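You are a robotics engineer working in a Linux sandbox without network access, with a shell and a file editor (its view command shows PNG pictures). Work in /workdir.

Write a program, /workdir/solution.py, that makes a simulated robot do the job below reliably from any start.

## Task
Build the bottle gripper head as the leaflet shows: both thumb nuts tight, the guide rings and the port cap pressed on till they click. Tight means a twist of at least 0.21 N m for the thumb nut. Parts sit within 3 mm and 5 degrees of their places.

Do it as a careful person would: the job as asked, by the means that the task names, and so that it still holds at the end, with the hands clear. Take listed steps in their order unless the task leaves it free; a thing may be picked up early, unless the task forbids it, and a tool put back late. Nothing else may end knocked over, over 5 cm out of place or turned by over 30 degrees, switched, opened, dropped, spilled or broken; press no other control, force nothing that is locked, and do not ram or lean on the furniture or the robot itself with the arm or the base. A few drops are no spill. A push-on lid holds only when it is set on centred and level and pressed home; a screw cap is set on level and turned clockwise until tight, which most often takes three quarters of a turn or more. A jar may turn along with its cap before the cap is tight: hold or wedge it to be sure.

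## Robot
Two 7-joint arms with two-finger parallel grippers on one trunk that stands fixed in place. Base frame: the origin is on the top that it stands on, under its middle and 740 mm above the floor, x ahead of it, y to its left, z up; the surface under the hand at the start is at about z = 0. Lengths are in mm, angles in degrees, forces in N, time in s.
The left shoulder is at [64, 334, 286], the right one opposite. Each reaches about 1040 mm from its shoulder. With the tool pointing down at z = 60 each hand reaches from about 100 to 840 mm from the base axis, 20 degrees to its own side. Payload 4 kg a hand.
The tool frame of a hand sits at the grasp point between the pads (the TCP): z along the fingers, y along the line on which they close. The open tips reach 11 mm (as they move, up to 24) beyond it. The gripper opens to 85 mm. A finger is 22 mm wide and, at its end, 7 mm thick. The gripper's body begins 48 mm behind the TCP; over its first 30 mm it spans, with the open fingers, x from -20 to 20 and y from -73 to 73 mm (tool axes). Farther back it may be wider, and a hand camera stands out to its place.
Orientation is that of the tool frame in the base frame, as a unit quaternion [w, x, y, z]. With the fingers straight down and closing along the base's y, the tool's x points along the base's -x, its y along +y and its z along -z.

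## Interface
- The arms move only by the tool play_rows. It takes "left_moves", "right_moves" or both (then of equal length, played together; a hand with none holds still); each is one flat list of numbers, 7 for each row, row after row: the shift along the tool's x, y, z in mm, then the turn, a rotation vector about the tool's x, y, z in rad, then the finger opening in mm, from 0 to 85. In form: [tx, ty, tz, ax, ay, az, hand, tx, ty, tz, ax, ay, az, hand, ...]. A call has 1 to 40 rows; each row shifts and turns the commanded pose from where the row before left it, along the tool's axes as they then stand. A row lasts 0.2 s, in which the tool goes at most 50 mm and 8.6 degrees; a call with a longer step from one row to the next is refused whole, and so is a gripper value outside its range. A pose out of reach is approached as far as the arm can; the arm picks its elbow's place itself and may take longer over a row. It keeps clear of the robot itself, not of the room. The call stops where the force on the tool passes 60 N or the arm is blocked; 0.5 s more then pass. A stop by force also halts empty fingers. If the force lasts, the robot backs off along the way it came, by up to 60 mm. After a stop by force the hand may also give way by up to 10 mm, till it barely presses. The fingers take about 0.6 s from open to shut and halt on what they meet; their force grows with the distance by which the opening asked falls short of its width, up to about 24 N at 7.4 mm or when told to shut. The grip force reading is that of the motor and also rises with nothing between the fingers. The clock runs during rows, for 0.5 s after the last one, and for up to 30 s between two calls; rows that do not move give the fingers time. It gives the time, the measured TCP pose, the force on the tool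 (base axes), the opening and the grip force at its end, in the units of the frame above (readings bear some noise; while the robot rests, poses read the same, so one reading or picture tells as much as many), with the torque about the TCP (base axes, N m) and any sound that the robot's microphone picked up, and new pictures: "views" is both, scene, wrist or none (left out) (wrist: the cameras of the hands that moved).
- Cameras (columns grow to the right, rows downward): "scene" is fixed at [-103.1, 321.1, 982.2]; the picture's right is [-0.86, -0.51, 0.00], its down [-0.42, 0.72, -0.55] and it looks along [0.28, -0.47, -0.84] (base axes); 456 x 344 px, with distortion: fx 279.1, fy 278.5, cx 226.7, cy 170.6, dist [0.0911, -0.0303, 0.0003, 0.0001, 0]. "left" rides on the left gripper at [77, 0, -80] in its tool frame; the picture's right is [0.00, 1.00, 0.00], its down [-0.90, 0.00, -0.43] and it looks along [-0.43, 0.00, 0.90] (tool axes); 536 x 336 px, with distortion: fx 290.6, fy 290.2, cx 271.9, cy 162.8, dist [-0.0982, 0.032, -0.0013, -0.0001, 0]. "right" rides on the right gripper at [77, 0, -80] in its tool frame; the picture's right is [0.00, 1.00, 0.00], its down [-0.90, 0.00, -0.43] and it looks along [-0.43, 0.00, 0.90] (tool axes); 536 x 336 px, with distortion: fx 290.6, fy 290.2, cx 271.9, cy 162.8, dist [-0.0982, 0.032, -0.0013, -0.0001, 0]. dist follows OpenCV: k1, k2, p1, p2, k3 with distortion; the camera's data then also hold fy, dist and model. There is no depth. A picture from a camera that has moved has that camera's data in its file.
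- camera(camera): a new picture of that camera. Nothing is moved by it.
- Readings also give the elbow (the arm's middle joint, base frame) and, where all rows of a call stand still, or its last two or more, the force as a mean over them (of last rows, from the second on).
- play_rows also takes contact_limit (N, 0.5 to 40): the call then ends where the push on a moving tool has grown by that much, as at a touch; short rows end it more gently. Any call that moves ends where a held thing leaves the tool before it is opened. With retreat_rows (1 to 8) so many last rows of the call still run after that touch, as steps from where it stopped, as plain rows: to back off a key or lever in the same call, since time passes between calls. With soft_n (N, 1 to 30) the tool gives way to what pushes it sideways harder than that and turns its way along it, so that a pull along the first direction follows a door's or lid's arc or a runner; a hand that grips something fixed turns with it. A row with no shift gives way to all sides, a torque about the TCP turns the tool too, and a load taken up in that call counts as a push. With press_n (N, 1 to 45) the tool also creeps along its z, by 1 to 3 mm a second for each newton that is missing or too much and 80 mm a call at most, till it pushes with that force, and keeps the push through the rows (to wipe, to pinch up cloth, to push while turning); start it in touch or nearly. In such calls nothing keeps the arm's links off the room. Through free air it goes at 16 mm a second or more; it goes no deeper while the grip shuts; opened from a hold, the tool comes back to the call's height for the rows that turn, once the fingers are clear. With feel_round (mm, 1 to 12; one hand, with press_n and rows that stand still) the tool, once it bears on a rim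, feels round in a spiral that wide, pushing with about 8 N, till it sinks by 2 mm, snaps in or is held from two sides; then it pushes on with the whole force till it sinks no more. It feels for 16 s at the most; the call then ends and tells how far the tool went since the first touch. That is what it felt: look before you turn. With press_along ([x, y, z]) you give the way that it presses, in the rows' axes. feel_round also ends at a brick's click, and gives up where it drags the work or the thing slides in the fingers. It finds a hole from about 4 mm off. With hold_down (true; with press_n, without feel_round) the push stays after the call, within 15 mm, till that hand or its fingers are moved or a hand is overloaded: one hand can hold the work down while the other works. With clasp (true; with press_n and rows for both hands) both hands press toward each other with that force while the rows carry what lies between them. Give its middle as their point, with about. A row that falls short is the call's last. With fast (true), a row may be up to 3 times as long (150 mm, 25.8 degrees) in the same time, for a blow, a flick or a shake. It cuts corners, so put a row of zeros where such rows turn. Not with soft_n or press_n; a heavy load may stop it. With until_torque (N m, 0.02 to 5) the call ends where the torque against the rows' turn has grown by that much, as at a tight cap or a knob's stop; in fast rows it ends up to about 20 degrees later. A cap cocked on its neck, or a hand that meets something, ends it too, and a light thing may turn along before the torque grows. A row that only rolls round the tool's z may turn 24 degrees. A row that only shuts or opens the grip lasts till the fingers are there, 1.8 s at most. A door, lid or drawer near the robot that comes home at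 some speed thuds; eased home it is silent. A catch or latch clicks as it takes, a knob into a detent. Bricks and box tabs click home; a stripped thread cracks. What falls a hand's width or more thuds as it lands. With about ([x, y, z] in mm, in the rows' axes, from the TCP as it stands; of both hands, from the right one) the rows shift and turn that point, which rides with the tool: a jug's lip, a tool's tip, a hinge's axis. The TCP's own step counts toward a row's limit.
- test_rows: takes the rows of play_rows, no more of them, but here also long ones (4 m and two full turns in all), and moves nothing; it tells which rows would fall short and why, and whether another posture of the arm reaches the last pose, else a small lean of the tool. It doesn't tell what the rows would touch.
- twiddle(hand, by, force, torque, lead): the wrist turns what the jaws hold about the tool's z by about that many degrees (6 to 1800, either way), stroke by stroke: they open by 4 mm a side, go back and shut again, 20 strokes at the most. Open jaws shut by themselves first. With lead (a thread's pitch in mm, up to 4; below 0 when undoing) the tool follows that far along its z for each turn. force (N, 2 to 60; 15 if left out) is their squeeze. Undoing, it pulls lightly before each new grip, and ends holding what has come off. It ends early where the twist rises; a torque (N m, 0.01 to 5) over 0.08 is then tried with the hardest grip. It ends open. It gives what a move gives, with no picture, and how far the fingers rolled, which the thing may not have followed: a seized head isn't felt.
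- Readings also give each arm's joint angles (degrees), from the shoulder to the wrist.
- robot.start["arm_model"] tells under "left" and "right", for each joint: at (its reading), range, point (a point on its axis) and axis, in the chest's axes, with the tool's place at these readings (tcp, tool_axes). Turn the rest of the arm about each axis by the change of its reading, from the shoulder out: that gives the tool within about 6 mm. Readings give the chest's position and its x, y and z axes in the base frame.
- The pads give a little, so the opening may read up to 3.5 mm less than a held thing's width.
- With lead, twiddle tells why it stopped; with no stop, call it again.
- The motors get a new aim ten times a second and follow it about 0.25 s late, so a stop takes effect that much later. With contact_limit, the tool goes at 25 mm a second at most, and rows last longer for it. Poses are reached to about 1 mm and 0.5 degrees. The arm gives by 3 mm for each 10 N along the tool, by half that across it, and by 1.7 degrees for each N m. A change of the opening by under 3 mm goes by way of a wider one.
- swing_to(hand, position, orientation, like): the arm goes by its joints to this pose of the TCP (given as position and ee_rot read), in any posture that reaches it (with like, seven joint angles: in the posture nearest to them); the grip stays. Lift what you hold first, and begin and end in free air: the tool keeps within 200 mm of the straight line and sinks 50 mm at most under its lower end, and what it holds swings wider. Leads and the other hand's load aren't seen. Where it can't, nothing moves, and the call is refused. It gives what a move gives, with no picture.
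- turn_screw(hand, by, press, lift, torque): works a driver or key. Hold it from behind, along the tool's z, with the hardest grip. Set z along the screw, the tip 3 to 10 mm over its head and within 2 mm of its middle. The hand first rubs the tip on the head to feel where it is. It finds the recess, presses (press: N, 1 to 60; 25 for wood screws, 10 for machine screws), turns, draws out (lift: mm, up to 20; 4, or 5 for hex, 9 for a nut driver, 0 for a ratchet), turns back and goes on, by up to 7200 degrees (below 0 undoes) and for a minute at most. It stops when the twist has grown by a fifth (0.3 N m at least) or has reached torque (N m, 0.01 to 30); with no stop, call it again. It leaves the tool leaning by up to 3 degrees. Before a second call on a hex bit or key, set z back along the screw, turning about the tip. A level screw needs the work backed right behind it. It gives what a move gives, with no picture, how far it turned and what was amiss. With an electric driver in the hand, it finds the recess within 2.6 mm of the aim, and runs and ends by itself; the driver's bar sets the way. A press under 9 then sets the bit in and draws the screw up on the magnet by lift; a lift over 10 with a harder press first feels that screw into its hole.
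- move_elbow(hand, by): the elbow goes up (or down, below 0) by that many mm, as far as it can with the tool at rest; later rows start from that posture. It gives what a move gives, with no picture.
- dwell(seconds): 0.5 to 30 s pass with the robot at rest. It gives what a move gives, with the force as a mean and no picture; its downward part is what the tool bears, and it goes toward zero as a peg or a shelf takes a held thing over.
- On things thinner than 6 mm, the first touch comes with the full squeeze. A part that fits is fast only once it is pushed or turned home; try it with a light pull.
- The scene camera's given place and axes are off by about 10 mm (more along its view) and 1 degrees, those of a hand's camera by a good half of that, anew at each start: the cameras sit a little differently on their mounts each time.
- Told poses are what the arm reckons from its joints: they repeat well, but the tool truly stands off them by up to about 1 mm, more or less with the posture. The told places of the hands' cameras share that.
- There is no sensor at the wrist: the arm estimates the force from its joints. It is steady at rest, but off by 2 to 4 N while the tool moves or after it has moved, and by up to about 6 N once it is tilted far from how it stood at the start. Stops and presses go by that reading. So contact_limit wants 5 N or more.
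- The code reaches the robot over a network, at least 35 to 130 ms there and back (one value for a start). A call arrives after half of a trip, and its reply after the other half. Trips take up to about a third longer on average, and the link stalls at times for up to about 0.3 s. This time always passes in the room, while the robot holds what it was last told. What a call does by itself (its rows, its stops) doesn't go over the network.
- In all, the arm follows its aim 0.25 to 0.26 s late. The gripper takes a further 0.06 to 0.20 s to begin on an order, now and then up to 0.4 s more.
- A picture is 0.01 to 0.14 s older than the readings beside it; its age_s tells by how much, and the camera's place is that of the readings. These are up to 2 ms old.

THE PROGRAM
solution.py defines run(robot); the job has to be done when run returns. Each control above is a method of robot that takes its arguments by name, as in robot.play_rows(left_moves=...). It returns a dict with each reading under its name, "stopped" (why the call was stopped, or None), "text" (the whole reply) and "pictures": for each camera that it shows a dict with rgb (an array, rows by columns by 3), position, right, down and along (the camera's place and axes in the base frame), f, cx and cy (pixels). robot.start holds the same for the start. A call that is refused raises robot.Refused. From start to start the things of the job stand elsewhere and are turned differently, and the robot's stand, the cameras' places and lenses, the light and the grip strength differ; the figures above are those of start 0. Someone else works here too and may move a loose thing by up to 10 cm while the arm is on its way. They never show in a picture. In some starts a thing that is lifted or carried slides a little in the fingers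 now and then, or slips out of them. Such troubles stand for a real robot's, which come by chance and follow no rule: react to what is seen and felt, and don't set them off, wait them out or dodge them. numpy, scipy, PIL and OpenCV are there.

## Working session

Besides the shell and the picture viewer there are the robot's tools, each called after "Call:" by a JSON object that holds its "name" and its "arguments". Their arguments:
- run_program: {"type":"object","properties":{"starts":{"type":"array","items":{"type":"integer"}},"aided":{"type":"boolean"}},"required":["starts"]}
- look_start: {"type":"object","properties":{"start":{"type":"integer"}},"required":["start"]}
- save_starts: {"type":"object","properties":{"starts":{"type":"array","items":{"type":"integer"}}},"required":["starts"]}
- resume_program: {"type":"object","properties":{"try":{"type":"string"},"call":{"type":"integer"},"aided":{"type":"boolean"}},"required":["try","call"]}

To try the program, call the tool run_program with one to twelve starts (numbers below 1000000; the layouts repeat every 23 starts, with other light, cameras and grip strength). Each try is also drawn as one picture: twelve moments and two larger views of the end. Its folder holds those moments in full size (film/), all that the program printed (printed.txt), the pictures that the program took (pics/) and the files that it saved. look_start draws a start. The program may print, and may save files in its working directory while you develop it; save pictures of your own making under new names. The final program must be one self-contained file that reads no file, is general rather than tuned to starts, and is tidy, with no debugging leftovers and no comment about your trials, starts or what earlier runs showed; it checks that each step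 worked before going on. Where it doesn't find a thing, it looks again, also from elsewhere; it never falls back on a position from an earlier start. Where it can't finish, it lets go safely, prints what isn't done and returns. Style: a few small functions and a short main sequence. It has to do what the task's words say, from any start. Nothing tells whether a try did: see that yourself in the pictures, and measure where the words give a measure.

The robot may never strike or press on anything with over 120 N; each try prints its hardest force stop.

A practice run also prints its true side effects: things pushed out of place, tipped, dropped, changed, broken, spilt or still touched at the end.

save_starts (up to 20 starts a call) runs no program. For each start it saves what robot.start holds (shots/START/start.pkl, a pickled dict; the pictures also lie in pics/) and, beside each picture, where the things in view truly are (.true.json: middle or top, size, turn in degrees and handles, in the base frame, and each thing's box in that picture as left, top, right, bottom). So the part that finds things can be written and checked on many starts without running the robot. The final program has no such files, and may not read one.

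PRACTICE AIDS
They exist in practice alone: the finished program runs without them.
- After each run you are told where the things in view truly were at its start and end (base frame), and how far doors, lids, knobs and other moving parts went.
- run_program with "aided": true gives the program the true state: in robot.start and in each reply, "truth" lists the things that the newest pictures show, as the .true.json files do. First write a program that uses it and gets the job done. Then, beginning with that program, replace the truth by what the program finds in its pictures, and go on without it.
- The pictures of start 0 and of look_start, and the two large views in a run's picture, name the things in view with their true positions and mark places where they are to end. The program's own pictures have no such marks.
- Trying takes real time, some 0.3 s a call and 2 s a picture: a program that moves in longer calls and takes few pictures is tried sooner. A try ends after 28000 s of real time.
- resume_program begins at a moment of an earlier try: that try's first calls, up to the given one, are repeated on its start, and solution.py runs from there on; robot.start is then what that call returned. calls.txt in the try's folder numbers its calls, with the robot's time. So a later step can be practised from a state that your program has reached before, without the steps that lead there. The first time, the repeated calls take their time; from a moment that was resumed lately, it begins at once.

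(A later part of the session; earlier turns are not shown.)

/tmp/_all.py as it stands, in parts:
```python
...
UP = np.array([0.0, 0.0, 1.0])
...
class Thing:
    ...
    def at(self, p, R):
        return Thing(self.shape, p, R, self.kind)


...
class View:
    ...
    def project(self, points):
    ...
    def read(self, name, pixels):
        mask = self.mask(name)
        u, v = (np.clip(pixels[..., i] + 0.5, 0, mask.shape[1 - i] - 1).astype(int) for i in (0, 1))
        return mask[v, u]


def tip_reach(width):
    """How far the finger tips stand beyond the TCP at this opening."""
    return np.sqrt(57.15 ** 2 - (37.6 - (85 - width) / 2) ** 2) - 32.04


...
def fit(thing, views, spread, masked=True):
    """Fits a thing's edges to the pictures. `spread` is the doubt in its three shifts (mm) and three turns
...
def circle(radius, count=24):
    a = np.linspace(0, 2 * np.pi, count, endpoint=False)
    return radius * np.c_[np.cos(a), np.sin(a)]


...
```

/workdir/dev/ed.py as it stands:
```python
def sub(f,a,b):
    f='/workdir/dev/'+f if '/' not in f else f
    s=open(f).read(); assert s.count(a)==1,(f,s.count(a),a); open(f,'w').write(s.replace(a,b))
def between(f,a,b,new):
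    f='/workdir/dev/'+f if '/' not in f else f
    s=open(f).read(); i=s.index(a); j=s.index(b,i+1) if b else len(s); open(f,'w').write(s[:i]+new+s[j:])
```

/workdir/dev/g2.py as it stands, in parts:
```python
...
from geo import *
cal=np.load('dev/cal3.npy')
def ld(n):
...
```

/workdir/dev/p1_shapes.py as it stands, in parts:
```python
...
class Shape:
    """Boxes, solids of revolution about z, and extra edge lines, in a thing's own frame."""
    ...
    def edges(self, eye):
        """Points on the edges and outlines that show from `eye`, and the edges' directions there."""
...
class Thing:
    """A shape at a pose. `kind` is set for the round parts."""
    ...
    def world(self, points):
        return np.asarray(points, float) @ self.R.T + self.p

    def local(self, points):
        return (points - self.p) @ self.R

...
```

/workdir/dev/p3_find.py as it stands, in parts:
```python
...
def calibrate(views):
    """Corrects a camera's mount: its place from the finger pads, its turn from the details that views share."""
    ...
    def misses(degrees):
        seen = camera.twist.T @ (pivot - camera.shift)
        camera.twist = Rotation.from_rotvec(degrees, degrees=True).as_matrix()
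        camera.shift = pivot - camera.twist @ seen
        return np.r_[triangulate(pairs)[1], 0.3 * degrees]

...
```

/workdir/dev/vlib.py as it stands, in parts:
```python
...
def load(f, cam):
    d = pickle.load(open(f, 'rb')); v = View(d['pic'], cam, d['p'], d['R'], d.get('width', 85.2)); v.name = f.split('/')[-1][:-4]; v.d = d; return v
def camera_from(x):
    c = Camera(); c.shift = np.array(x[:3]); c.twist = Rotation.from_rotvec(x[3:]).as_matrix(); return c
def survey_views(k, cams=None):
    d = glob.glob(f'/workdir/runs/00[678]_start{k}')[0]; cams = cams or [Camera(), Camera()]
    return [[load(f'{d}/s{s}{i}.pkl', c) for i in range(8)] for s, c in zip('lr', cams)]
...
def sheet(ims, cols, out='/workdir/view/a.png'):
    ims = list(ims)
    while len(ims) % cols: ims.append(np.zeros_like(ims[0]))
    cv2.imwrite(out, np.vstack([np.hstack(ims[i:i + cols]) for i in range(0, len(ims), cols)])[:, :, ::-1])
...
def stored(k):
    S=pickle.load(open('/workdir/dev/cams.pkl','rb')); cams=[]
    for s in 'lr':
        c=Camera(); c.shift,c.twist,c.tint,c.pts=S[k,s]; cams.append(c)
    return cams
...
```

```bash
cd /workdir; cat dev/mlib.py dev/xlib.py; cat /tmp/t4.py; cat /tmp/t13.py; ls /tmp/*.pkl | head -80
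```

```text
import numpy as np, cv2, pickle, time
from scipy.spatial.transform import Rotation as Rot

UPPER, FORE, HAND = 421.0, 314.0, 310.0
def wrap(a): return (a + 180.0) % 360.0 - 180.0
def facing(heading, pitch=0.0, roll=0.0):
    return Rot.from_euler('ZYX', [heading, -pitch, roll], degrees=True).as_matrix() @ np.diag([-1.0, 1.0, -1.0])
def angles_of(R):
    h, p, r = Rot.from_matrix(R @ np.diag([-1.0, 1.0, -1.0])).as_euler('ZYX', degrees=True)
    return h, -p, r

class Arm:
    def __init__(s, robot, side):
        s.robot, s.side, s.sign = robot, side, 1 if side == 'left' else -1
        s.shoulder = np.array([60.0, 330.0 * s.sign, 286.0])
        s.grip = 85.0
        s.read(robot.start)
    def read(s, d):
        s.reply = d
        w, x, y, z = d[s.side + '_ee_rot']
        s.p = np.array(d[s.side + '_position'], float); s.R = Rot.from_quat([x, y, z, w]).as_matrix()
        s.width = d[s.side + '_grip_width']; s.force = np.array(d[s.side + '_ft_force']); s.joints = d[s.side + '_joint angles']
        return d
    def posture(s, p, R):
        w = p - HAND * R[:, 2] - s.shoulder
        az = np.arctan2(w[1], w[0])
        bend = np.arccos(np.clip((w @ w - UPPER ** 2 - FORE ** 2) / (2 * UPPER * FORE), -1, 1))
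        lean = np.arctan2(np.hypot(w[0], w[1]), w[2]) - np.arctan2(FORE * np.sin(bend), UPPER + FORE * np.cos(bend))
        a, b, c = (Rot.from_euler('ZY', [az, lean + bend]).inv() * Rot.from_matrix(R)).as_euler('ZYZ', degrees=True)
        return np.array([-s.sign * np.degrees(az), np.degrees(lean), 0, np.degrees(bend), s.sign * a, b, s.sign * wrap(c - 180)])
    def polar(s, p, R):
        w = p - HAND * R[:, 2] - s.shoulder
        az = np.degrees(np.arctan2(w[1], w[0])); h, pitch, roll = angles_of(R)
        return np.array([az, np.hypot(w[0], w[1]), p[2], (h - az) % 360, pitch, roll])
    def unpolar(s, c):
        R = facing(c[0] + c[3], c[4], c[5]); a = np.radians(c[0])
        p = s.shoulder + c[1] * np.array([np.cos(a), np.sin(a), 0]) + HAND * R[:, 2]; p[2] = c[2]
        return p, R
    def play(s, poses, grip=None, rest=0, **kw):
        if grip is not None: s.grip = float(grip)
        rows, p, R = [], s.p, s.R
        for q, Q in poses:
            rows.append([*(R.T @ (q - p)), *Rot.from_matrix(R.T @ Q).as_rotvec(), s.grip]); p, R = q, Q
        rows += [[0] * 6 + [s.grip]] * rest
        return s.read(s.robot.play_rows(**{s.side + '_moves': [float(v) for r in rows for v in r]}, **kw))
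    def line(s, p, R=None, step=45.0, **kw):
        p = np.array(p, float); R = s.R if R is None else R
        rv = Rot.from_matrix(s.R.T @ R).as_rotvec()
        n = max(1, int(np.ceil(max(np.linalg.norm(p - s.p) / step, np.degrees(np.linalg.norm(rv)) / 8))))
        return s.play([(s.p + (p - s.p) * t, s.R @ Rot.from_rotvec(rv * t).as_matrix()) for t in np.arange(1, n + 1) / n], **kw)
    def arc(s, p, R, **kw):
        for _ in range(3):
            a, b = s.polar(s.p, s.R), s.polar(np.array(p, float), R)
            fine = [s.unpolar(a + (b - a) * t) for t in np.linspace(0, 1, 11)]
            n = max(max(np.linalg.norm(q - p0) / 45, np.degrees(Rot.from_matrix(R0.T @ Q).magnitude()) / 8) for (p0, R0), (q, Q) in zip(fine, fine[1:]))
            n = max(1, int(np.ceil(10 * n)))
            d = s.play([s.unpolar(a + (b - a) * t) for t in (np.arange(1, n + 1) / n)[:40]], **kw)
            if n <= 40 or d['stopped']: break
        return d
    def swing(s, p, R):
        x, y, z, w = Rot.from_matrix(R).as_quat()
        return s.read(s.robot.swing_to(hand=s.side, position=[float(v) for v in p], orientation=[float(w), float(x), float(y), float(z)], like=[float(v) for v in s.posture(np.array(p, float), R)]))
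    def shot(s, name=None):
        d = s.robot.camera(camera=s.side); pic = d['pictures'][s.side]
        if name: pickle.dump(dict(pic=pic, p=s.p, R=s.R, truth=d.get('truth'), side=s.side, width=s.width, joints=s.joints), open(name + '.pkl', 'wb'))
        return pic
    def rep(s, tag, d=None, full=False):
        d = d or s.reply
        print(tag, 't', d['t'], 'p', s.p, 'hpr', np.round(angles_of(s.R), 1), 'w', s.width, 'gf', d[s.side + '_finger_force'], 'F', s.force, 'T', d[s.side + '_ft_torque'], 'STOP' if d['stopped'] else '')
        extra = [l for l in d['text'].split('\n') if not l.startswith(('left_', 'right_', 'chest', 't:')) and 'joints allow' not in l and 'changed by as much' not in l]
        if extra: print('    >>', extra)
np.set_printoptions(precision=1, suppress=True)
def tips(w): return 11 + np.sqrt(57.15 ** 2 - (37.6 - (85 - w) / 2) ** 2) - 43.04
def tcp_for(point, R, w, side=0.0):
    """tool pose so that the tip's middle (shifted by side along tool x) lies at point"""
    return np.array(point, float) - R @ [side, 0, tips(w)]
def up(A, z): return A.line([A.p[0], A.p[1], z])
def over(A, p, R, z=230):
    if A.p[2] < z - 5: up(A, z)
    A.arc([p[0], p[1], z], R)
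MC = np.array([264.8, -100.6])
def site(x, y=0): return MC + np.array([y, -x])
def pick(A, xy, w, ztip, heading, pitch=0, side=0, squeeze=None, tag=''):
    R = facing(heading, pitch); p = tcp_for([*xy, ztip], R, w, side)
    over(A, p, R); A.line(p + [0, 0, 80], R, grip=w + 22); A.line(p + [0, 0, 15], R); A.line(p, R, contact_limit=8); A.rep('down')
    A.play([], grip=0 if squeeze is None else w - squeeze, rest=3); A.rep('grip')
    up(A, A.p[2] + 100)
    if tag: A.shot(tag + '_held')
def put(A, xy, w, ztip, heading, pitch=0, side=0, clear=30, tag='', **kw):
    R = facing(heading, pitch); p = tcp_for([*xy, ztip], R, w, side)
    over(A, p, R); A.line(p + [0, 0, clear], R); A.line(p + [0, 0, clear], R)
    if tag: A.shot(tag + '_hover')
    A.line(p - [0, 0, 3], R, step=4, **(kw or dict(contact_limit=8))); print('aim', p); A.rep('put')
    return p
def release(A, w, tag=''):
    A.play([], grip=w + 14, rest=2); up(A, A.p[2] + 70)
    if tag: A.shot(tag + '_after')
exec(open('dev/vlib.py').read())
KINDS={k.name:k for k in (RING,BELL,NUT,LINER,CAP,GUIDE)}
cals={n:pickle.load(open(f,'rb')) for n,f in (('sift','/tmp/cal.pkl'),('fing','/tmp/cal_f.pkl'))}
E={n:[] for n in ('sift','fing','joint')}; store={}
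for k in range(23):
    for s,vs in zip('lr',survey_views(k)):
        t=time.time(); pts=calibrate(vs); c=vs[0].camera; store[k,s]=(c.shift,c.twist,c.tint,pts); t=time.time()-t
        for n in ('joint','sift','fing'):
            if n!='joint': d=camera_from(cals[n][k,s]); c.shift,c.twist=d.shift,d.twist
            for v in vs:
                for o in TRUTH[str(k)]:
                    if o['name'] in ('buffer ring','guide ring'):
                        p=np.r_[o['centre'][:2],0.]
                        if v.read('open',v.project(p+np.array([[25,0,0],[-25,0,0],[0,25,0],[0,-25,0]]))).all() and np.linalg.norm(v.eye-p)<700:
                            th,sh=fit(Thing(KINDS[o['name']].shape,p),[v],[2,2,0,0,0,0])
                            if sh>.5: E[n].append(np.r_[th.p[:2]-p[:2],sh,k])
print(t)
for n,e in E.items():
    e=np.array(e); d=np.hypot(e[:,0],e[:,1]); print(n,len(e),np.median(e,0),np.percentile(d,[50,75,90,99]))
pickle.dump(store,open('dev/cams.pkl','wb'))
exec(open('dev/vlib.py').read())
cams=stored(3); ims=[]
PK=Kind('p','blue',[(1,1)],58,0); PK.shape=PLATE
for f,kind,zt in (('009_start3/ring0',RING,1.5),('010_start3/bell0',BELL,42),('010_start3/bell2',BELL,42),('010_start3/plate',PK,-1),('011_start3/nut0',NUT,14),('015_start3/liner0',LINER,37),('015_start3/cap',CAP,10),('015_start3/guide',GUIDE,8)):
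    for tag in ('held','hover'):
        v=load(f'runs/{f}_{tag}.pkl',cams[1]); H=v.hand
        t0=Thing(kind.shape,H.world([0,0,tip_reach(kind.width)+zt]),H.R@np.diag([-1,1,-1.]),kind)
        t,sh=fit(t0,[v],[3,1,2,1,3,.5 if kind is PK else 0]); t2,s2=fit(t0,[v],[3,1,.05,.02,.05,.5 if kind is PK else 0])
        print(f[11:],tag,t0.local(t.p),hpr(t0.R.T@t.R),round(sh,2),'|',t0.local(t2.p),round(s2,2))
    ims.append(overlay([t2],v,440))
sheet(ims,4)
for f in sorted(glob.glob('runs/009_start3/*.pkl')):
    v=load(f,cams[0 if 'ring0' not in f else 1]); m,sh=fit(Thing(MANIFOLD,[264.8,-100.6,0],turn('z',-90)),[v],[1.5,1.5,0,0,0,.4]); print(v.name,m.p,hpr(m.R)[0].round(2),round(sh,2))
/tmp/cal.pkl
/tmp/cal_f.pkl
/tmp/lf0.pkl
/tmp/lf1.pkl
/tmp/lf10.pkl
/tmp/lf11.pkl
/tmp/lf12.pkl
/tmp/lf13.pkl
/tmp/lf14.pkl
/tmp/lf15.pkl
/tmp/lf16.pkl
/tmp/lf17.pkl
/tmp/lf18.pkl
/tmp/lf19.pkl
/tmp/lf2.pkl
/tmp/lf20.pkl
/tmp/lf21.pkl
/tmp/lf22.pkl
/tmp/lf3.pkl
/tmp/lf4.pkl
/tmp/lf5.pkl
/tmp/lf6.pkl
/tmp/lf7.pkl
/tmp/lf8.pkl
/tmp/lf9.pkl
/tmp/mp0.pkl
/tmp/mp1.pkl
/tmp/mp10.pkl
/tmp/mp11.pkl
/tmp/mp12.pkl
/tmp/mp13.pkl
/tmp/mp14.pkl
/tmp/mp15.pkl
/tmp/mp16.pkl
/tmp/mp17.pkl
/tmp/mp18.pkl
/tmp/mp19.pkl
/tmp/mp2.pkl
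/tmp/mp20.pkl
/tmp/mp21.pkl
/tmp/mp22.pkl
/tmp/mp3.pkl
/tmp/mp4.pkl
/tmp/mp5.pkl
/tmp/mp6.pkl
/tmp/mp7.pkl
/tmp/mp8.pkl
/tmp/mp9.pkl
```

```bash
cd /workdir; cat > /tmp/c1.py <<'E'
exec(open('dev/vlib.py').read())
import os
C=pickle.load(open('/tmp/cal.pkl','rb')) if os.path.exists('/tmp/cal.pkl') else None
print(type(C), list(C)[:3] if C else None)
for k in range(23):
    cams=stored(k)
    print(k, *[ (c.shift, Rotation.from_matrix(c.twist).as_rotvec(degrees=True)) for c in cams])
if C:
    for key in list(C)[:46]: print(key, C[key] if np.size(C[key])<10 else C[key][0])
E
python3 /tmp/c1.py 2>&1 | sed 's/array//g' | cut -c1-200 | head -75
```

```text
<class 'dict'> [(0, 'l'), (0, 'r'), (1, 'l')]
0 (([0.68, 0.91, 0.53]), ([ 0.01, -0.18, -0.1 ])) (([ 2.76,  5.78, -0.47]), ([-0.06, -0.73, -0.03]))
1 (([-1.08, -6.36, -0.26]), ([ 0.07,  0.23, -0.16])) (([-2.76, -3.91,  5.39]), ([-0.91, -0.25, -0.55]))
2 (([-0.38, -0.18, -1.84]), ([ 0.53,  0.22, -0.67])) (([ 3.37, -1.15,  7.1 ]), ([-0.23,  0.18,  0.61]))
3 (([ 2.02,  0.38, -4.08]), ([-0.01,  0.24,  0.  ])) (([  5.3 ,   2.4 , -13.41]), ([0.51, 0.35, 0.29]))
4 (([ 8.19, -1.08,  1.39]), ([-0.18, -0.04,  0.02])) (([-1.77, -5.28, -2.77]), ([0.28, 0.28, 0.14]))
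5 (([-1.73, -0.18, 14.71]), ([ 0.38, -0.2 ,  0.5 ])) (([-0.33, -0.28,  0.09]), ([-0.15,  0.19, -0.16]))
6 (([-11.4 ,  -2.14,   9.46]), ([ 0.04,  0.8 , -0.1 ])) (([ 4.38,  3.51, -0.13]), ([0.43, 0.05, 0.1 ]))
7 (([-0.89, -2.35, 15.36]), ([-0.9 ,  0.5 , -0.21])) (([-5.4 ,  0.64,  9.63]), ([ 0.08, -0.  ,  0.15]))
8 (([-1.88, -1.07, -3.26]), ([0.05, 0.14, 0.17])) (([ 3.06,  0.3 , 11.45]), ([-0.2 , -0.03,  0.02]))
9 (([10.81, -9.12,  4.7 ]), ([-0.2 ,  0.4 , -0.08])) (([-2.12, -2.32, -2.38]), ([0.07, 0.1 , 0.28]))
10 (([ 0.96, -1.22, -2.49]), ([ 0.5 , -0.01, -0.37])) (([-3.3 , -3.15,  9.88]), ([0.55, 0.55, 0.03]))
11 (([ 8.03, -0.55, 15.26]), ([-0.27,  0.3 ,  0.1 ])) (([-4.89, -1.31,  6.4 ]), ([0.25, 0.3 , 0.54]))
12 (([-0.35, -1.96,  6.41]), ([-0.49,  0.25, -0.36])) (([ 0.48, -6.21, -3.31]), ([-0.37,  0.08,  0.13]))
13 (([-1.7 ,  1.06, -2.  ]), ([0.1 , 0.53, 0.37])) (([ 7.13, -0.9 , 16.57]), ([-0.06,  0.5 , -0.18]))
14 (([ -3.53,   3.57, -15.83]), ([-0.39,  0.18, -0.27])) (([ 0.82,  2.82, 14.65]), ([ 0.24, -0.06,  0.25]))
15 (([-2.79,  2.28,  2.21]), ([ 0.16, -0.07, -0.18])) (([-0.78,  4.25,  3.74]), ([0.6 , 0.57, 0.7 ]))
16 (([ 0.93,  1.93, -4.6 ]), ([ 0.02, -0.35,  0.4 ])) (([6.48, 3.94, 0.1 ]), ([ 0.22, -0.12,  0.62]))
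17 (([ 3.56,  5.15, -6.71]), ([0.25, 0.04, 0.06])) (([-3.92,  1.04,  7.9 ]), ([-0.41,  0.24,  0.52]))
18 (([-5.56,  4.  ,  0.74]), ([-0.12,  0.13, -0.43])) (([ 4.82,  5.06, -3.59]), ([ 0.22,  0.02, -0.31]))
19 (([ -3.01,  -0.57, -13.88]), ([-0.2 ,  0.2 , -0.43])) (([-3.23,  0.19,  9.87]), ([0.21, 0.01, 0.3 ]))
20 (([-2.26, -0.35,  1.88]), ([ 0.34,  0.37, -0.03])) (([  5.97,   4.9 , -11.38]), ([ 0.19, -0.26,  0.88]))
21 (([-0.53, -1.51,  3.45]), ([-0.07, -0.31,  0.41])) (([ 5.45, -0.41, -6.12]), ([-0.48, -0.15,  0.36]))
22 (([-1.46, -0.17, -2.72]), ([0.28, 0.16, 0.3 ])) (([  1.41,   0.65, -14.33]), ([-0.39, -0.11, -0.44]))
(0, 'l') [-5.09  1.28 -4.27 -0.    0.01  0.  ]
(0, 'r') [ 2.02  4.03  1.01 -0.   -0.01  0.  ]
(1, 'l') [-1.75 -6.3  -1.6   0.    0.01 -0.  ]
(1, 'r') [-2.33  0.28  0.89 -0.01 -0.   -0.01]
(2, 'l') [ 0.01  2.31 -2.12  0.01  0.   -0.01]
(2, 'r') [ 3.32 -0.68  6.77 -0.    0.    0.01]
(3, 'l') [ 2.56  1.14 -5.33  0.    0.   -0.  ]
(3, 'r') [ 6.29 -0.71 -5.61  0.01  0.    0.  ]
(4, 'l') [ 8.58 -0.59 -1.26 -0.   -0.   -0.  ]
(4, 'r') [ 0.55 -7.5  -0.28  0.    0.   -0.  ]
(5, 'l') [ 0.44 -2.28 13.64  0.   -0.    0.01]
(5, 'r') [ 0.89  0.09 -0.84 -0.    0.   -0.  ]
(6, 'l') [-11.29  -2.47  12.87   0.     0.01  -0.  ]
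(6, 'r') [ 4.13 -1.73  8.29  0.    0.    0.  ]
(7, 'l') [-1.33  2.12  5.19 -0.01  0.01 -0.  ]
(7, 'r') [-4.32  0.42  9.62  0.   -0.    0.  ]
(8, 'l') [-2.24 -1.03 -3.02  0.    0.    0.  ]
(8, 'r') [-3.91 -4.67 22.68 -0.    0.01 -0.  ]
(9, 'l') [ 2.84 -3.22  4.88  0.01  0.02  0.  ]
(9, 'r') [-2.54  1.36 -6.22  0.    0.    0.01]
(10, 'l') [-3.3   7.39 -7.32  0.02  0.01 -0.01]
(10, 'r') [-2.46 -3.04 10.49  0.01  0.01  0.  ]
(11, 'l') [ 7.69  2.65  7.31 -0.    0.    0.  ]
(11, 'r') [-4.54 -2.15  6.37  0.    0.    0.01]
(12, 'l') [-0.78 -0.96  4.   -0.01  0.   -0.01]
(12, 'r') [ 2.23 -4.86 -5.05 -0.01 -0.    0.  ]
(13, 'l') [-1.53 -0.47  0.1   0.    0.01  0.01]
(13, 'r') [ 4.83 -2.52 15.93 -0.    0.01 -0.  ]
(14, 'l') [ -1.85   6.81 -14.94  -0.     0.    -0.01]
(14, 'r') [ 2.58  3.67 16.56  0.01 -0.    0.01]
(15, 'l') [-4.75  4.5  -0.01  0.    0.   -0.  ]
(15, 'r') [ 1.06  8.15 -3.71  0.01  0.01  0.01]
(16, 'l') [-0.01  0.57 -4.26  0.   -0.    0.01]
(16, 'r') [ 7.11  3.52  1.    0.   -0.    0.01]
(17, 'l') [ 1.7   6.94 -7.48  0.01  0.    0.  ]
(17, 'r') [-4.49  0.89  8.06 -0.01  0.    0.01]
(18, 'l') [-5.48  2.71  0.55 -0.01  0.   -0.01]
(18, 'r') [10.3  11.76 -7.56  0.01 -0.01 -0.01]
(19, 'l') [-2.56 -6.21 -5.04 -0.01  0.   -0.01]
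(19, 'r') [-1.53  2.    6.2   0.   -0.    0.01]
(20, 'l') [-1.69  1.21 -1.74  0.01  0.01 -0.  ]
(20, 'r') [  6.52   8.87 -13.71   0.01  -0.01   0.02]
(21, 'l') [ 3.95 -6.88  1.29 -0.01 -0.01  0.  ]
(21, 'r') [ 4.41 -0.92 -9.12 -0.01 -0.    0.01]
(22, 'l') [-0.55 -2.16  2.38  0.    0.    0.  ]
(22, 'r') [ -6.18 -13.83  -2.09  -0.02   0.01  -0.01]
```

```bash
cd /workdir; cat > /tmp/c2.py <<'E'
exec(open('dev/vlib.py').read())
def padshape(w):
    h, t = w / 2, tip_reach(w)
    lines = np.array([[(x, h + y, t - 36), (x, h + y, t - 7)] for x, y in ((11, 6.55), (11, 1.43), (-11, 0.05))]
                     + 3 * [[(x, h + 1.5, t - z), (x, h + 6, t - z)] for x, z in ((11, 37.45), (9.6, 1.65))])
    return Shape(lines=np.vstack([lines, lines * [1, -1, 1]]))
cal=np.load('dev/cal3.npy'); print(cal)
ims=[]
for cam in (stored(3)[1], camera_from(cal.reshape(2,6)[1])):
    vs=survey_views(3,[cam,cam])[1]
    m=copy.copy(vs[0]); m.rgb=np.mean([v.rgb for v in vs],0)
    pads=Thing(padshape(m.width),m.hand.p,m.hand.R)
    im=(255*(m.rgb/255.)**.55).astype(np.uint8)[150:336,60:480]
    z=3; im=cv2.resize(im,None,fx=z,fy=z,interpolation=cv2.INTER_CUBIC)
    uv=m.project(pads.world(pads.shape.edges(pads.local(m.eye))[0]))
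    for p in uv: cv2.circle(im,(int((p[0]-60+.5)*z),int((p[1]-150+.5)*z)),1,(0,255,255),-1)
    ims.append(im)
sheet(ims,1)
E
python3 /tmp/c2.py
```

```text
[[ 2.41  0.29 -4.33 -0.    0.   -0.  ]
 [ 4.75 -0.9  -6.89  0.01  0.01  0.  ]]
```

View /workdir/view/a.png

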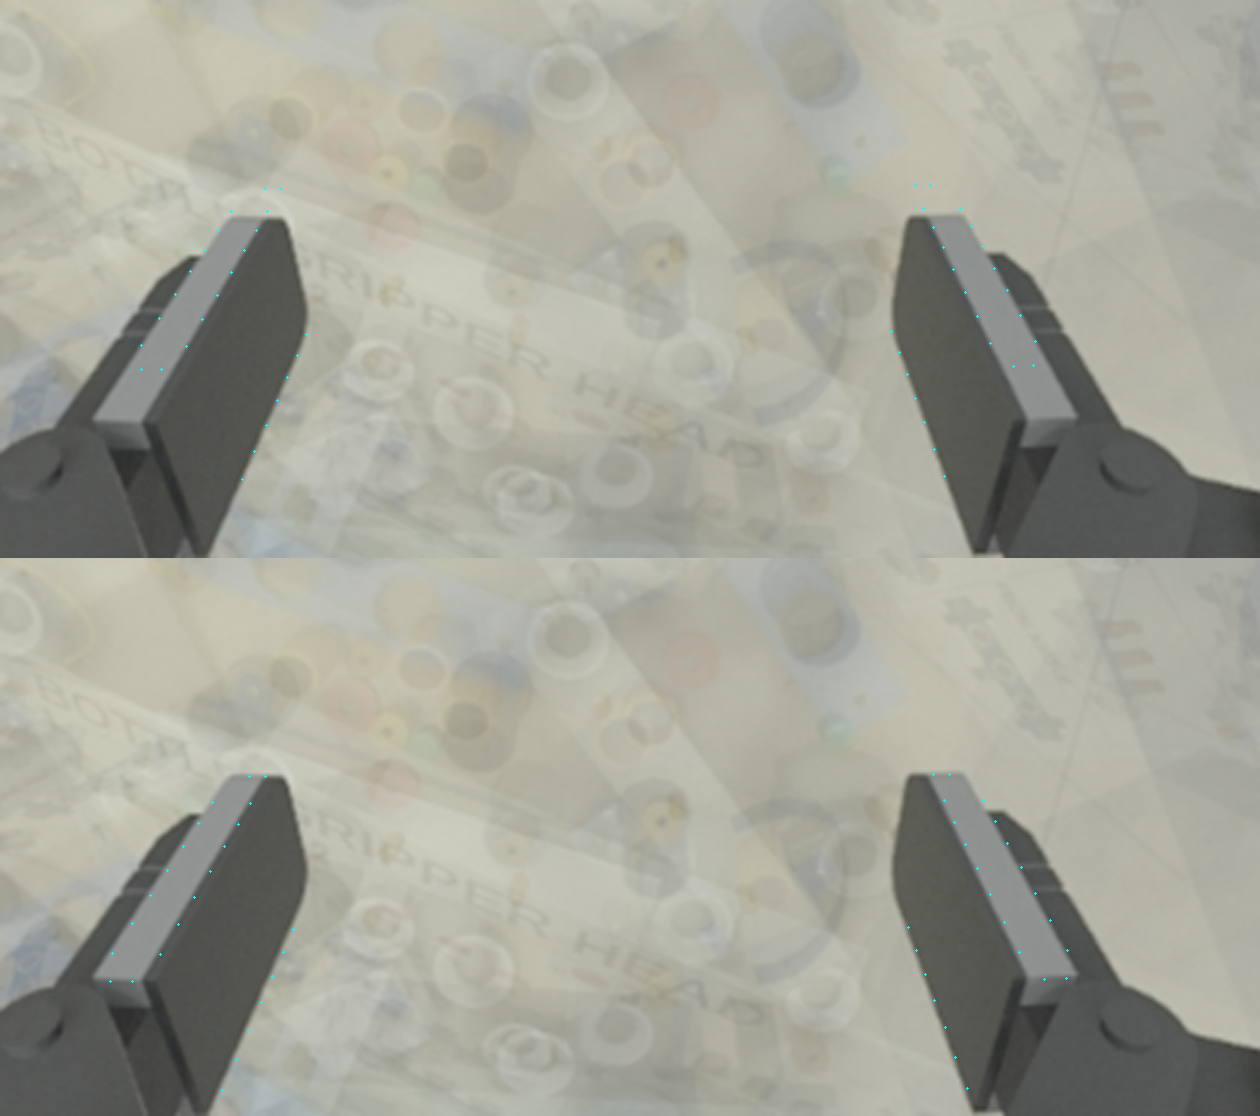

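```bash
cd /workdir; cp dev/cams.pkl /tmp/cams_old.pkl; python3 - <<'E'
exec(open('dev/ed.py').read())
between('p3_find.py',"    degrees = np.zeros(3)\n","    ground = np.mgrid","""    degrees, around = np.zeros(3), np.array(list(itertools.product((-8, 0, 8), repeat=2)))
    lengthwise = np.arange(-24, 25, 2)[:, None] * UP
    for starts, scale in ((np.c_[around, np.zeros(9)], 3), (lengthwise, 1), (lengthwise[10:15], 0.5)):
        fits = [fit(pads.at(pads.world(start), pads.R), [mean], [3, 3, 1, 0, 0, 0], False) for start in starts]
        camera.shift = camera.shift - (max(fits, key=lambda f: f[1])[0].p - pads.p) @ mean.told[1]
        degrees = least_squares(misses, degrees, loss='arctan', f_scale=2 * scale).x
        misses(degrees)
    camera.share = max(f[1] for f in fits)
""")
E
cat > /tmp/t4b.py <<'E'
exec(open('dev/vlib.py').read())
old=pickle.load(open('/tmp/cams_old.pkl','rb')); C=pickle.load(open('/tmp/cal.pkl','rb')); store={}
for k in range(23):
    for s,vs in zip('lr',survey_views(k)):
        t=time.time(); pts=calibrate(vs); c=vs[0].camera; store[k,s]=(c.shift,c.twist,c.tint,pts); t=time.time()-t
        print(k,s,c.shift,Rotation.from_matrix(c.twist).as_rotvec(degrees=True),'share %.2f'%c.share,'d_old',c.shift-old[k,s][0],'d_sift',c.shift-C[k,s][:3],'%.1fs'%t,flush=True)
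pickle.dump(store,open('dev/cams.pkl','wb'))
E
python3 /tmp/t4b.py
```

```text
0 l [0.68 0.91 0.54] [ 0.01 -0.18 -0.1 ] share 0.91 d_old [ 0.   -0.    0.01] d_sift [ 5.78 -0.37  4.81] 1.3s
0 r [ 2.75  5.79 -0.46] [-0.05 -0.73 -0.03] share 1.00 d_old [-0.01  0.    0.01] d_sift [ 0.73  1.76 -1.47] 1.3s
1 l [-1.09 -6.36 -0.25] [ 0.07  0.23 -0.16] share 0.85 d_old [-0.01 -0.    0.01] d_sift [ 0.67 -0.07  1.35] 1.0s
1 r [-2.78 -3.91  5.41] [-0.91 -0.25 -0.55] share 0.95 d_old [-0.01  0.    0.01] d_sift [-0.44 -4.19  4.52] 1.2s
2 l [-0.38 -0.18 -1.83] [ 0.53  0.22 -0.67] share 1.00 d_old [0. 0. 0.] d_sift [-0.4  -2.49  0.29] 1.2s
2 r [ 3.37 -1.15  7.11] [-0.23  0.18  0.61] share 0.97 d_old [-0.   -0.01  0.01] d_sift [ 0.05 -0.47  0.34] 1.1s
3 l [ 2.01  0.38 -4.08] [-0.01  0.24  0.  ] share 1.00 d_old [-0.    0.    0.01] d_sift [-0.55 -0.76  1.25] 0.9s
3 r [ 5.4  -0.74 -7.08] [0.43 0.29 0.26] share 1.00 d_old [ 0.1  -3.13  6.33] d_sift [-0.89 -0.02 -1.47] 1.2s
4 l [ 8.15  0.29 -1.38] [-0.15 -0.03  0.01] share 1.00 d_old [-0.04  1.37 -2.77] d_sift [-0.43  0.88 -0.12] 1.1s
4 r [-1.77 -5.28 -2.77] [0.28 0.28 0.14] share 0.97 d_old [-0.  0. -0.] d_sift [-2.32  2.22 -2.5 ] 1.0s
5 l [-1.73 -0.18 14.71] [ 0.38 -0.2   0.5 ] share 0.91 d_old [ 0. -0.  0.] d_sift [-2.17  2.1   1.08] 1.0s
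5 r [-0.33 -0.28  0.09] [-0.15  0.19 -0.16] share 0.86 d_old [ 0. -0. -0.] d_sift [-1.22 -0.37  0.94] 0.9s
6 l [-11.41  -2.13   9.46] [ 0.05  0.8  -0.1 ] share 0.94 d_old [-0.  0. -0.] d_sift [-0.12  0.34 -3.41] 0.9s
6 r [4.32 0.66 5.86] [0.42 0.09 0.14] share 0.88 d_old [-0.06 -2.86  5.99] d_sift [ 0.2   2.38 -2.43] 1.0s
7 l [-0.77  1.32  8.11] [-0.69  0.41 -0.25] share 0.97 d_old [ 0.11  3.67 -7.24] d_sift [ 0.56 -0.8   2.92] 1.0s
7 r [-5.41  0.64  9.63] [ 0.08 -0.    0.15] share 0.94 d_old [-0.01 -0.    0.  ] d_sift [-1.08  0.22  0.01] 1.4s
8 l [-1.88 -1.07 -3.27] [0.05 0.14 0.17] share 1.00 d_old [-0.   -0.   -0.01] d_sift [ 0.36 -0.05 -0.25] 0.9s
8 r [ 3.06  0.3  11.45] [-0.2  -0.03  0.02] share 0.76 d_old [ 0. -0.  0.] d_sift [  6.97   4.97 -11.23] 1.2s
9 l [10.81 -9.12  4.7 ] [-0.2   0.4  -0.08] share 0.91 d_old [ 0. -0. -0.] d_sift [ 7.97 -5.89 -0.18] 1.0s
9 r [-2.16 -0.95 -5.2 ] [0.09 0.14 0.31] share 1.00 d_old [-0.05  1.37 -2.82] d_sift [ 0.38 -2.32  1.02] 1.1s
10 l [ 0.96 -1.23 -2.5 ] [ 0.5  -0.01 -0.37] share 0.91 d_old [ 0.01 -0.01 -0.01] d_sift [ 4.26 -8.62  4.82] 1.2s
10 r [-3.31 -3.15  9.91] [0.55 0.55 0.03] share 0.91 d_old [-0.01 -0.    0.03] d_sift [-0.85 -0.12 -0.58] 1.3s
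11 l [8.03 2.06 9.89] [-0.21  0.25  0.03] share 0.97 d_old [-0.    2.6  -5.37] d_sift [ 0.34 -0.59  2.58] 0.9s
11 r [-4.89 -1.31  6.4 ] [0.25 0.3  0.54] share 0.94 d_old [-0.   -0.01 -0.  ] d_sift [-0.35  0.84  0.04] 1.0s
12 l [-0.36 -1.96  6.41] [-0.49  0.25 -0.36] share 0.97 d_old [-0.01  0.   -0.  ] d_sift [ 0.42 -1.    2.41] 1.1s
12 r [ 0.49 -6.2  -3.29] [-0.37  0.08  0.13] share 0.97 d_old [0.01 0.02 0.02] d_sift [-1.73 -1.33  1.76] 1.2s
13 l [-1.69  1.06 -2.  ] [0.1  0.53 0.37] share 1.00 d_old [ 0. -0.  0.] d_sift [-0.17  1.53 -2.09] 1.2s
13 r [7.15 3.06 8.65] [ 0.07  0.54 -0.13] share 0.97 d_old [ 0.02  3.96 -7.92] d_sift [ 2.31  5.59 -7.28] 1.2s
14 l [ -3.53   3.56 -15.81] [-0.39  0.18 -0.27] share 1.00 d_old [ 0.01 -0.    0.01] d_sift [-1.68 -3.25 -0.87] 0.9s
14 r [ 0.83  2.82 14.65] [ 0.24 -0.06  0.25] share 0.94 d_old [ 0. -0.  0.] d_sift [-1.76 -0.85 -1.91] 1.2s
15 l [-2.78  2.27  2.2 ] [ 0.16 -0.07 -0.18] share 1.00 d_old [ 0.   -0.01 -0.  ] d_sift [ 1.97 -2.23  2.21] 1.1s
15 r [-0.78  7.99 -3.9 ] [0.65 0.52 0.58] share 1.00 d_old [ 0.    3.74 -7.65] d_sift [-1.84 -0.16 -0.2 ] 1.4s
16 l [ 0.93  1.93 -4.58] [ 0.02 -0.35  0.4 ] share 1.00 d_old [-0.   -0.    0.01] d_sift [ 0.94  1.37 -0.32] 1.3s
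16 r [6.48 3.94 0.1 ] [ 0.22 -0.12  0.62] share 1.00 d_old [-0. -0. -0.] d_sift [-0.63  0.43 -0.91] 1.0s
17 l [ 3.56  5.15 -6.71] [0.25 0.04 0.06] share 1.00 d_old [-0. -0.  0.] d_sift [ 1.86 -1.8   0.77] 1.2s
17 r [-3.92  1.04  7.9 ] [-0.41  0.24  0.52] share 0.97 d_old [-0. -0. -0.] d_sift [ 0.56  0.16 -0.16] 1.0s
18 l [-5.56  4.    0.74] [-0.12  0.13 -0.43] share 1.00 d_old [-0.    0.   -0.01] d_sift [-0.08  1.29  0.19] 1.1s
18 r [ 4.82  5.06 -3.59] [ 0.22  0.02 -0.31] share 1.00 d_old [ 0. -0. -0.] d_sift [-5.48 -6.69  3.97] 1.2s
19 l [-2.93 -4.39 -5.98] [-0.25  0.18 -0.38] share 1.00 d_old [ 0.08 -3.81  7.9 ] d_sift [-0.37  1.82 -0.94] 1.1s
19 r [-3.25  1.53  7.21] [0.26 0.05 0.35] share 0.92 d_old [-0.02  1.33 -2.66] d_sift [-1.72 -0.47  1.01] 1.1s
20 l [-2.29  1.04 -0.96] [ 0.36  0.38 -0.04] share 1.00 d_old [-0.02  1.39 -2.84] d_sift [-0.59 -0.17  0.78] 1.2s
20 r [  5.96   4.89 -11.34] [ 0.19 -0.26  0.88] share 1.00 d_old [-0.   -0.    0.03] d_sift [-0.56 -3.97  2.36] 1.2s
21 l [-0.53 -1.51  3.46] [-0.07 -0.31  0.41] share 0.97 d_old [0. 0. 0.] d_sift [-4.48  5.37  2.17] 1.4s
21 r [ 5.44 -0.41 -6.11] [-0.48 -0.15  0.36] share 1.00 d_old [-0. -0.  0.] d_sift [1.04 0.5  3.  ] 1.0s
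22 l [-1.46 -0.18 -2.72] [0.28 0.16 0.3 ] share 0.91 d_old [-0.   -0.    0.01] d_sift [-0.91  1.98 -5.09] 1.5s
22 r [  1.41   0.66 -14.33] [-0.39 -0.11 -0.44] share 1.00 d_old [ 0.  0. -0.] d_sift [  7.59  14.48 -12.24] 1.2s
```

```bash
cd /workdir; cat > /tmp/c3.py <<'E'
exec(open('dev/vlib.py').read())
def padshape(w):
    h, t = w / 2, tip_reach(w)
    lines = np.array([[(x, h + y, t - 36), (x, h + y, t - 7)] for x, y in ((11, 6.55), (11, 1.43), (-11, 0.05))]
                     + 3 * [[(x, h + 1.5, t - z), (x, h + 6, t - z)] for x, z in ((11, 37.45), (9.6, 1.65))])
    return Shape(lines=np.vstack([lines, lines * [1, -1, 1]]))
ims=[]
for k,s in ((0,0),(1,0),(5,0),(5,1),(6,1),(8,1),(9,0),(10,0),(10,1),(13,1),(19,1),(21,0),(22,0),(22,1),(4,0),(20,0),(14,0),(18,1)):
    cams=stored(k)
    vs=survey_views(k,cams)[s]
    m=copy.copy(vs[0]); m.rgb=np.mean([v.rgb for v in vs],0)
    pads=Thing(padshape(m.width),m.hand.p,m.hand.R)
    uv=m.project(pads.world(pads.shape.edges(pads.local(m.eye))[0]))
    u=uv[uv[:,0]<268]; c=(u.min(0)+u.max(0))/2; z=2.2
    A=np.array([[z,0,110-z*c[0]],[0,z,140-z*c[1]]])
    im=cv2.warpAffine((255*(m.rgb/255.)**.55).astype(np.uint8),A,(220,280),flags=cv2.INTER_CUBIC)
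    for p in u: cv2.circle(im,tuple(int(round(a)) for a in A@[*p,1]),1,(0,255,255),-1)
    cv2.putText(im,f'{k}{"lr"[s]}',(2,14),0,.5,(255,0,0))
    ims.append(im)
sheet(ims,6)
E
python3 /tmp/c3.py
```

```text
(no output)
```

View /workdir/view/a.png

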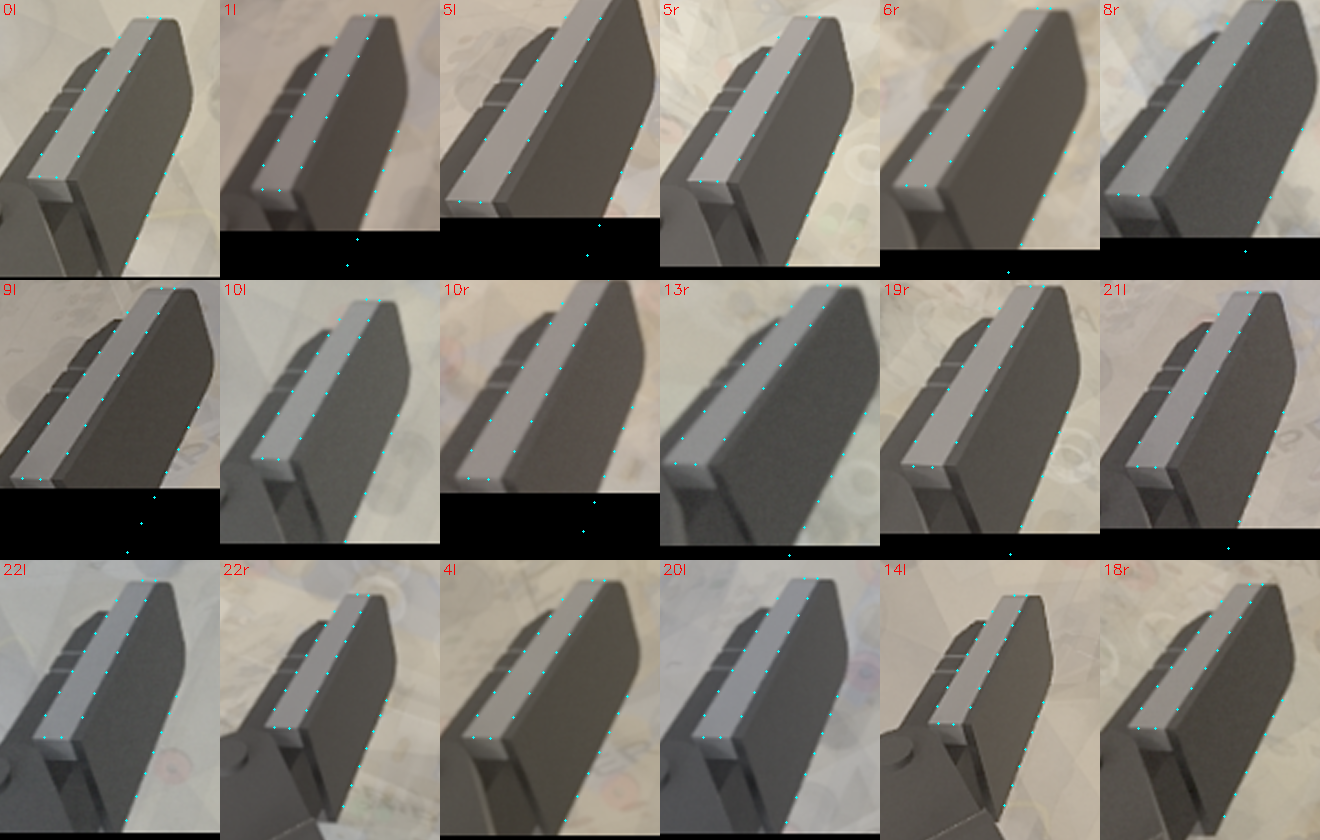

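```bash
cd /workdir; sed -i '/camera.share = /d' dev/p3_find.py; python3 /tmp/t13.py
```

```text
ring0 held [-0.71  0.16  0.73] [-0.   -0.88  0.03] 0.98 | [-0.33  0.13  0.  ] 0.95
ring0 hover [-1.17 -0.13  0.93] [-0.   -0.49  0.07] 0.91 | [-0.55 -0.14  0.  ] 0.87
bell0 held [ 0.06 -0.31  0.91] [ 0.01 -1.71 -0.17] 0.63 | [-0.01 -0.28 -0.  ] 0.63
bell0 hover [-0.93 -0.44  1.46] [-0.   -0.76 -0.28] 0.62 | [-0.86 -0.41 -0.  ] 0.54
bell2 held [-0.86  0.37 -0.17] [-0.   -0.37  0.21] 0.67 | [-1.09  0.35 -0.01] 0.68
bell2 hover [-0.7  -0.23  1.31] [-0.   -2.06 -0.13] 0.66 | [-0.84 -0.2   0.  ] 0.66
plate held [-0.82  0.27 -0.87] [ 0.1   0.07 -0.29] 0.78 | [-1.7   0.08 -0.  ] 0.65
plate hover [-0.23  0.09 -0.21] [ 0.01 -0.06  0.11] 0.87 | [-0.38  0.1  -0.  ] 0.92
nut0 held [-0.36  0.14 -0.73] [ 0.    1.43 -0.08] 0.81 | [-0.63  0.17 -0.  ] 0.71
nut0 hover [-0.62 -0.09 -0.85] [0.   1.19 0.06] 0.77 | [-0.92  0.04 -0.  ] 0.7
liner0 held [ 1.25 -0.03  0.89] [-0.   -0.76  0.32] 0.77 | [ 1.56 -0.13  0.  ] 0.66
liner0 hover [0.84 0.01 0.83] [-0.   -0.32  0.32] 0.73 | [ 1.24 -0.18  0.  ] 0.7
cap held [ 0.21  0.04 -1.92] [ 0.   -2.55  0.03] 0.76 | [-0.91  0.23 -0.  ] 0.53
cap hover [-0.81  0.11 -1.8 ] [-0.   -1.96 -0.07] 0.77 | [-3.13  0.04 -0.  ] 0.41
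guide held [-1.93  0.35  0.59] [0.   0.29 0.08] 0.66 | [-1.42  0.26  0.  ] 0.67
guide hover [-2.04  0.18  1.29] [0.   0.52 0.18] 0.87 | [-0.94  0.08  0.01] 0.71
ring0_after [265.05 -99.44   0.  ] -90.02 0.78
ring0_held [265.03 -99.81   0.  ] -90.04 0.76
ring0_hover [265.01 -99.6    0.  ] -90.03 0.68
ring1_after [ 264.92 -100.13    0.  ] -90.09 0.77
ring1_held [ 264.8 -100.6    0. ] -90.0 0.0
ring1_hover [ 265.   -100.01    0.  ] -90.09 0.65
ring2_after [ 264.91 -100.07    0.  ] -90.11 0.73
ring2_held [ 264.8 -100.6    0. ] -90.0 0.0
ring2_hover [ 264.85 -100.01    0.  ] -90.14 0.61
```

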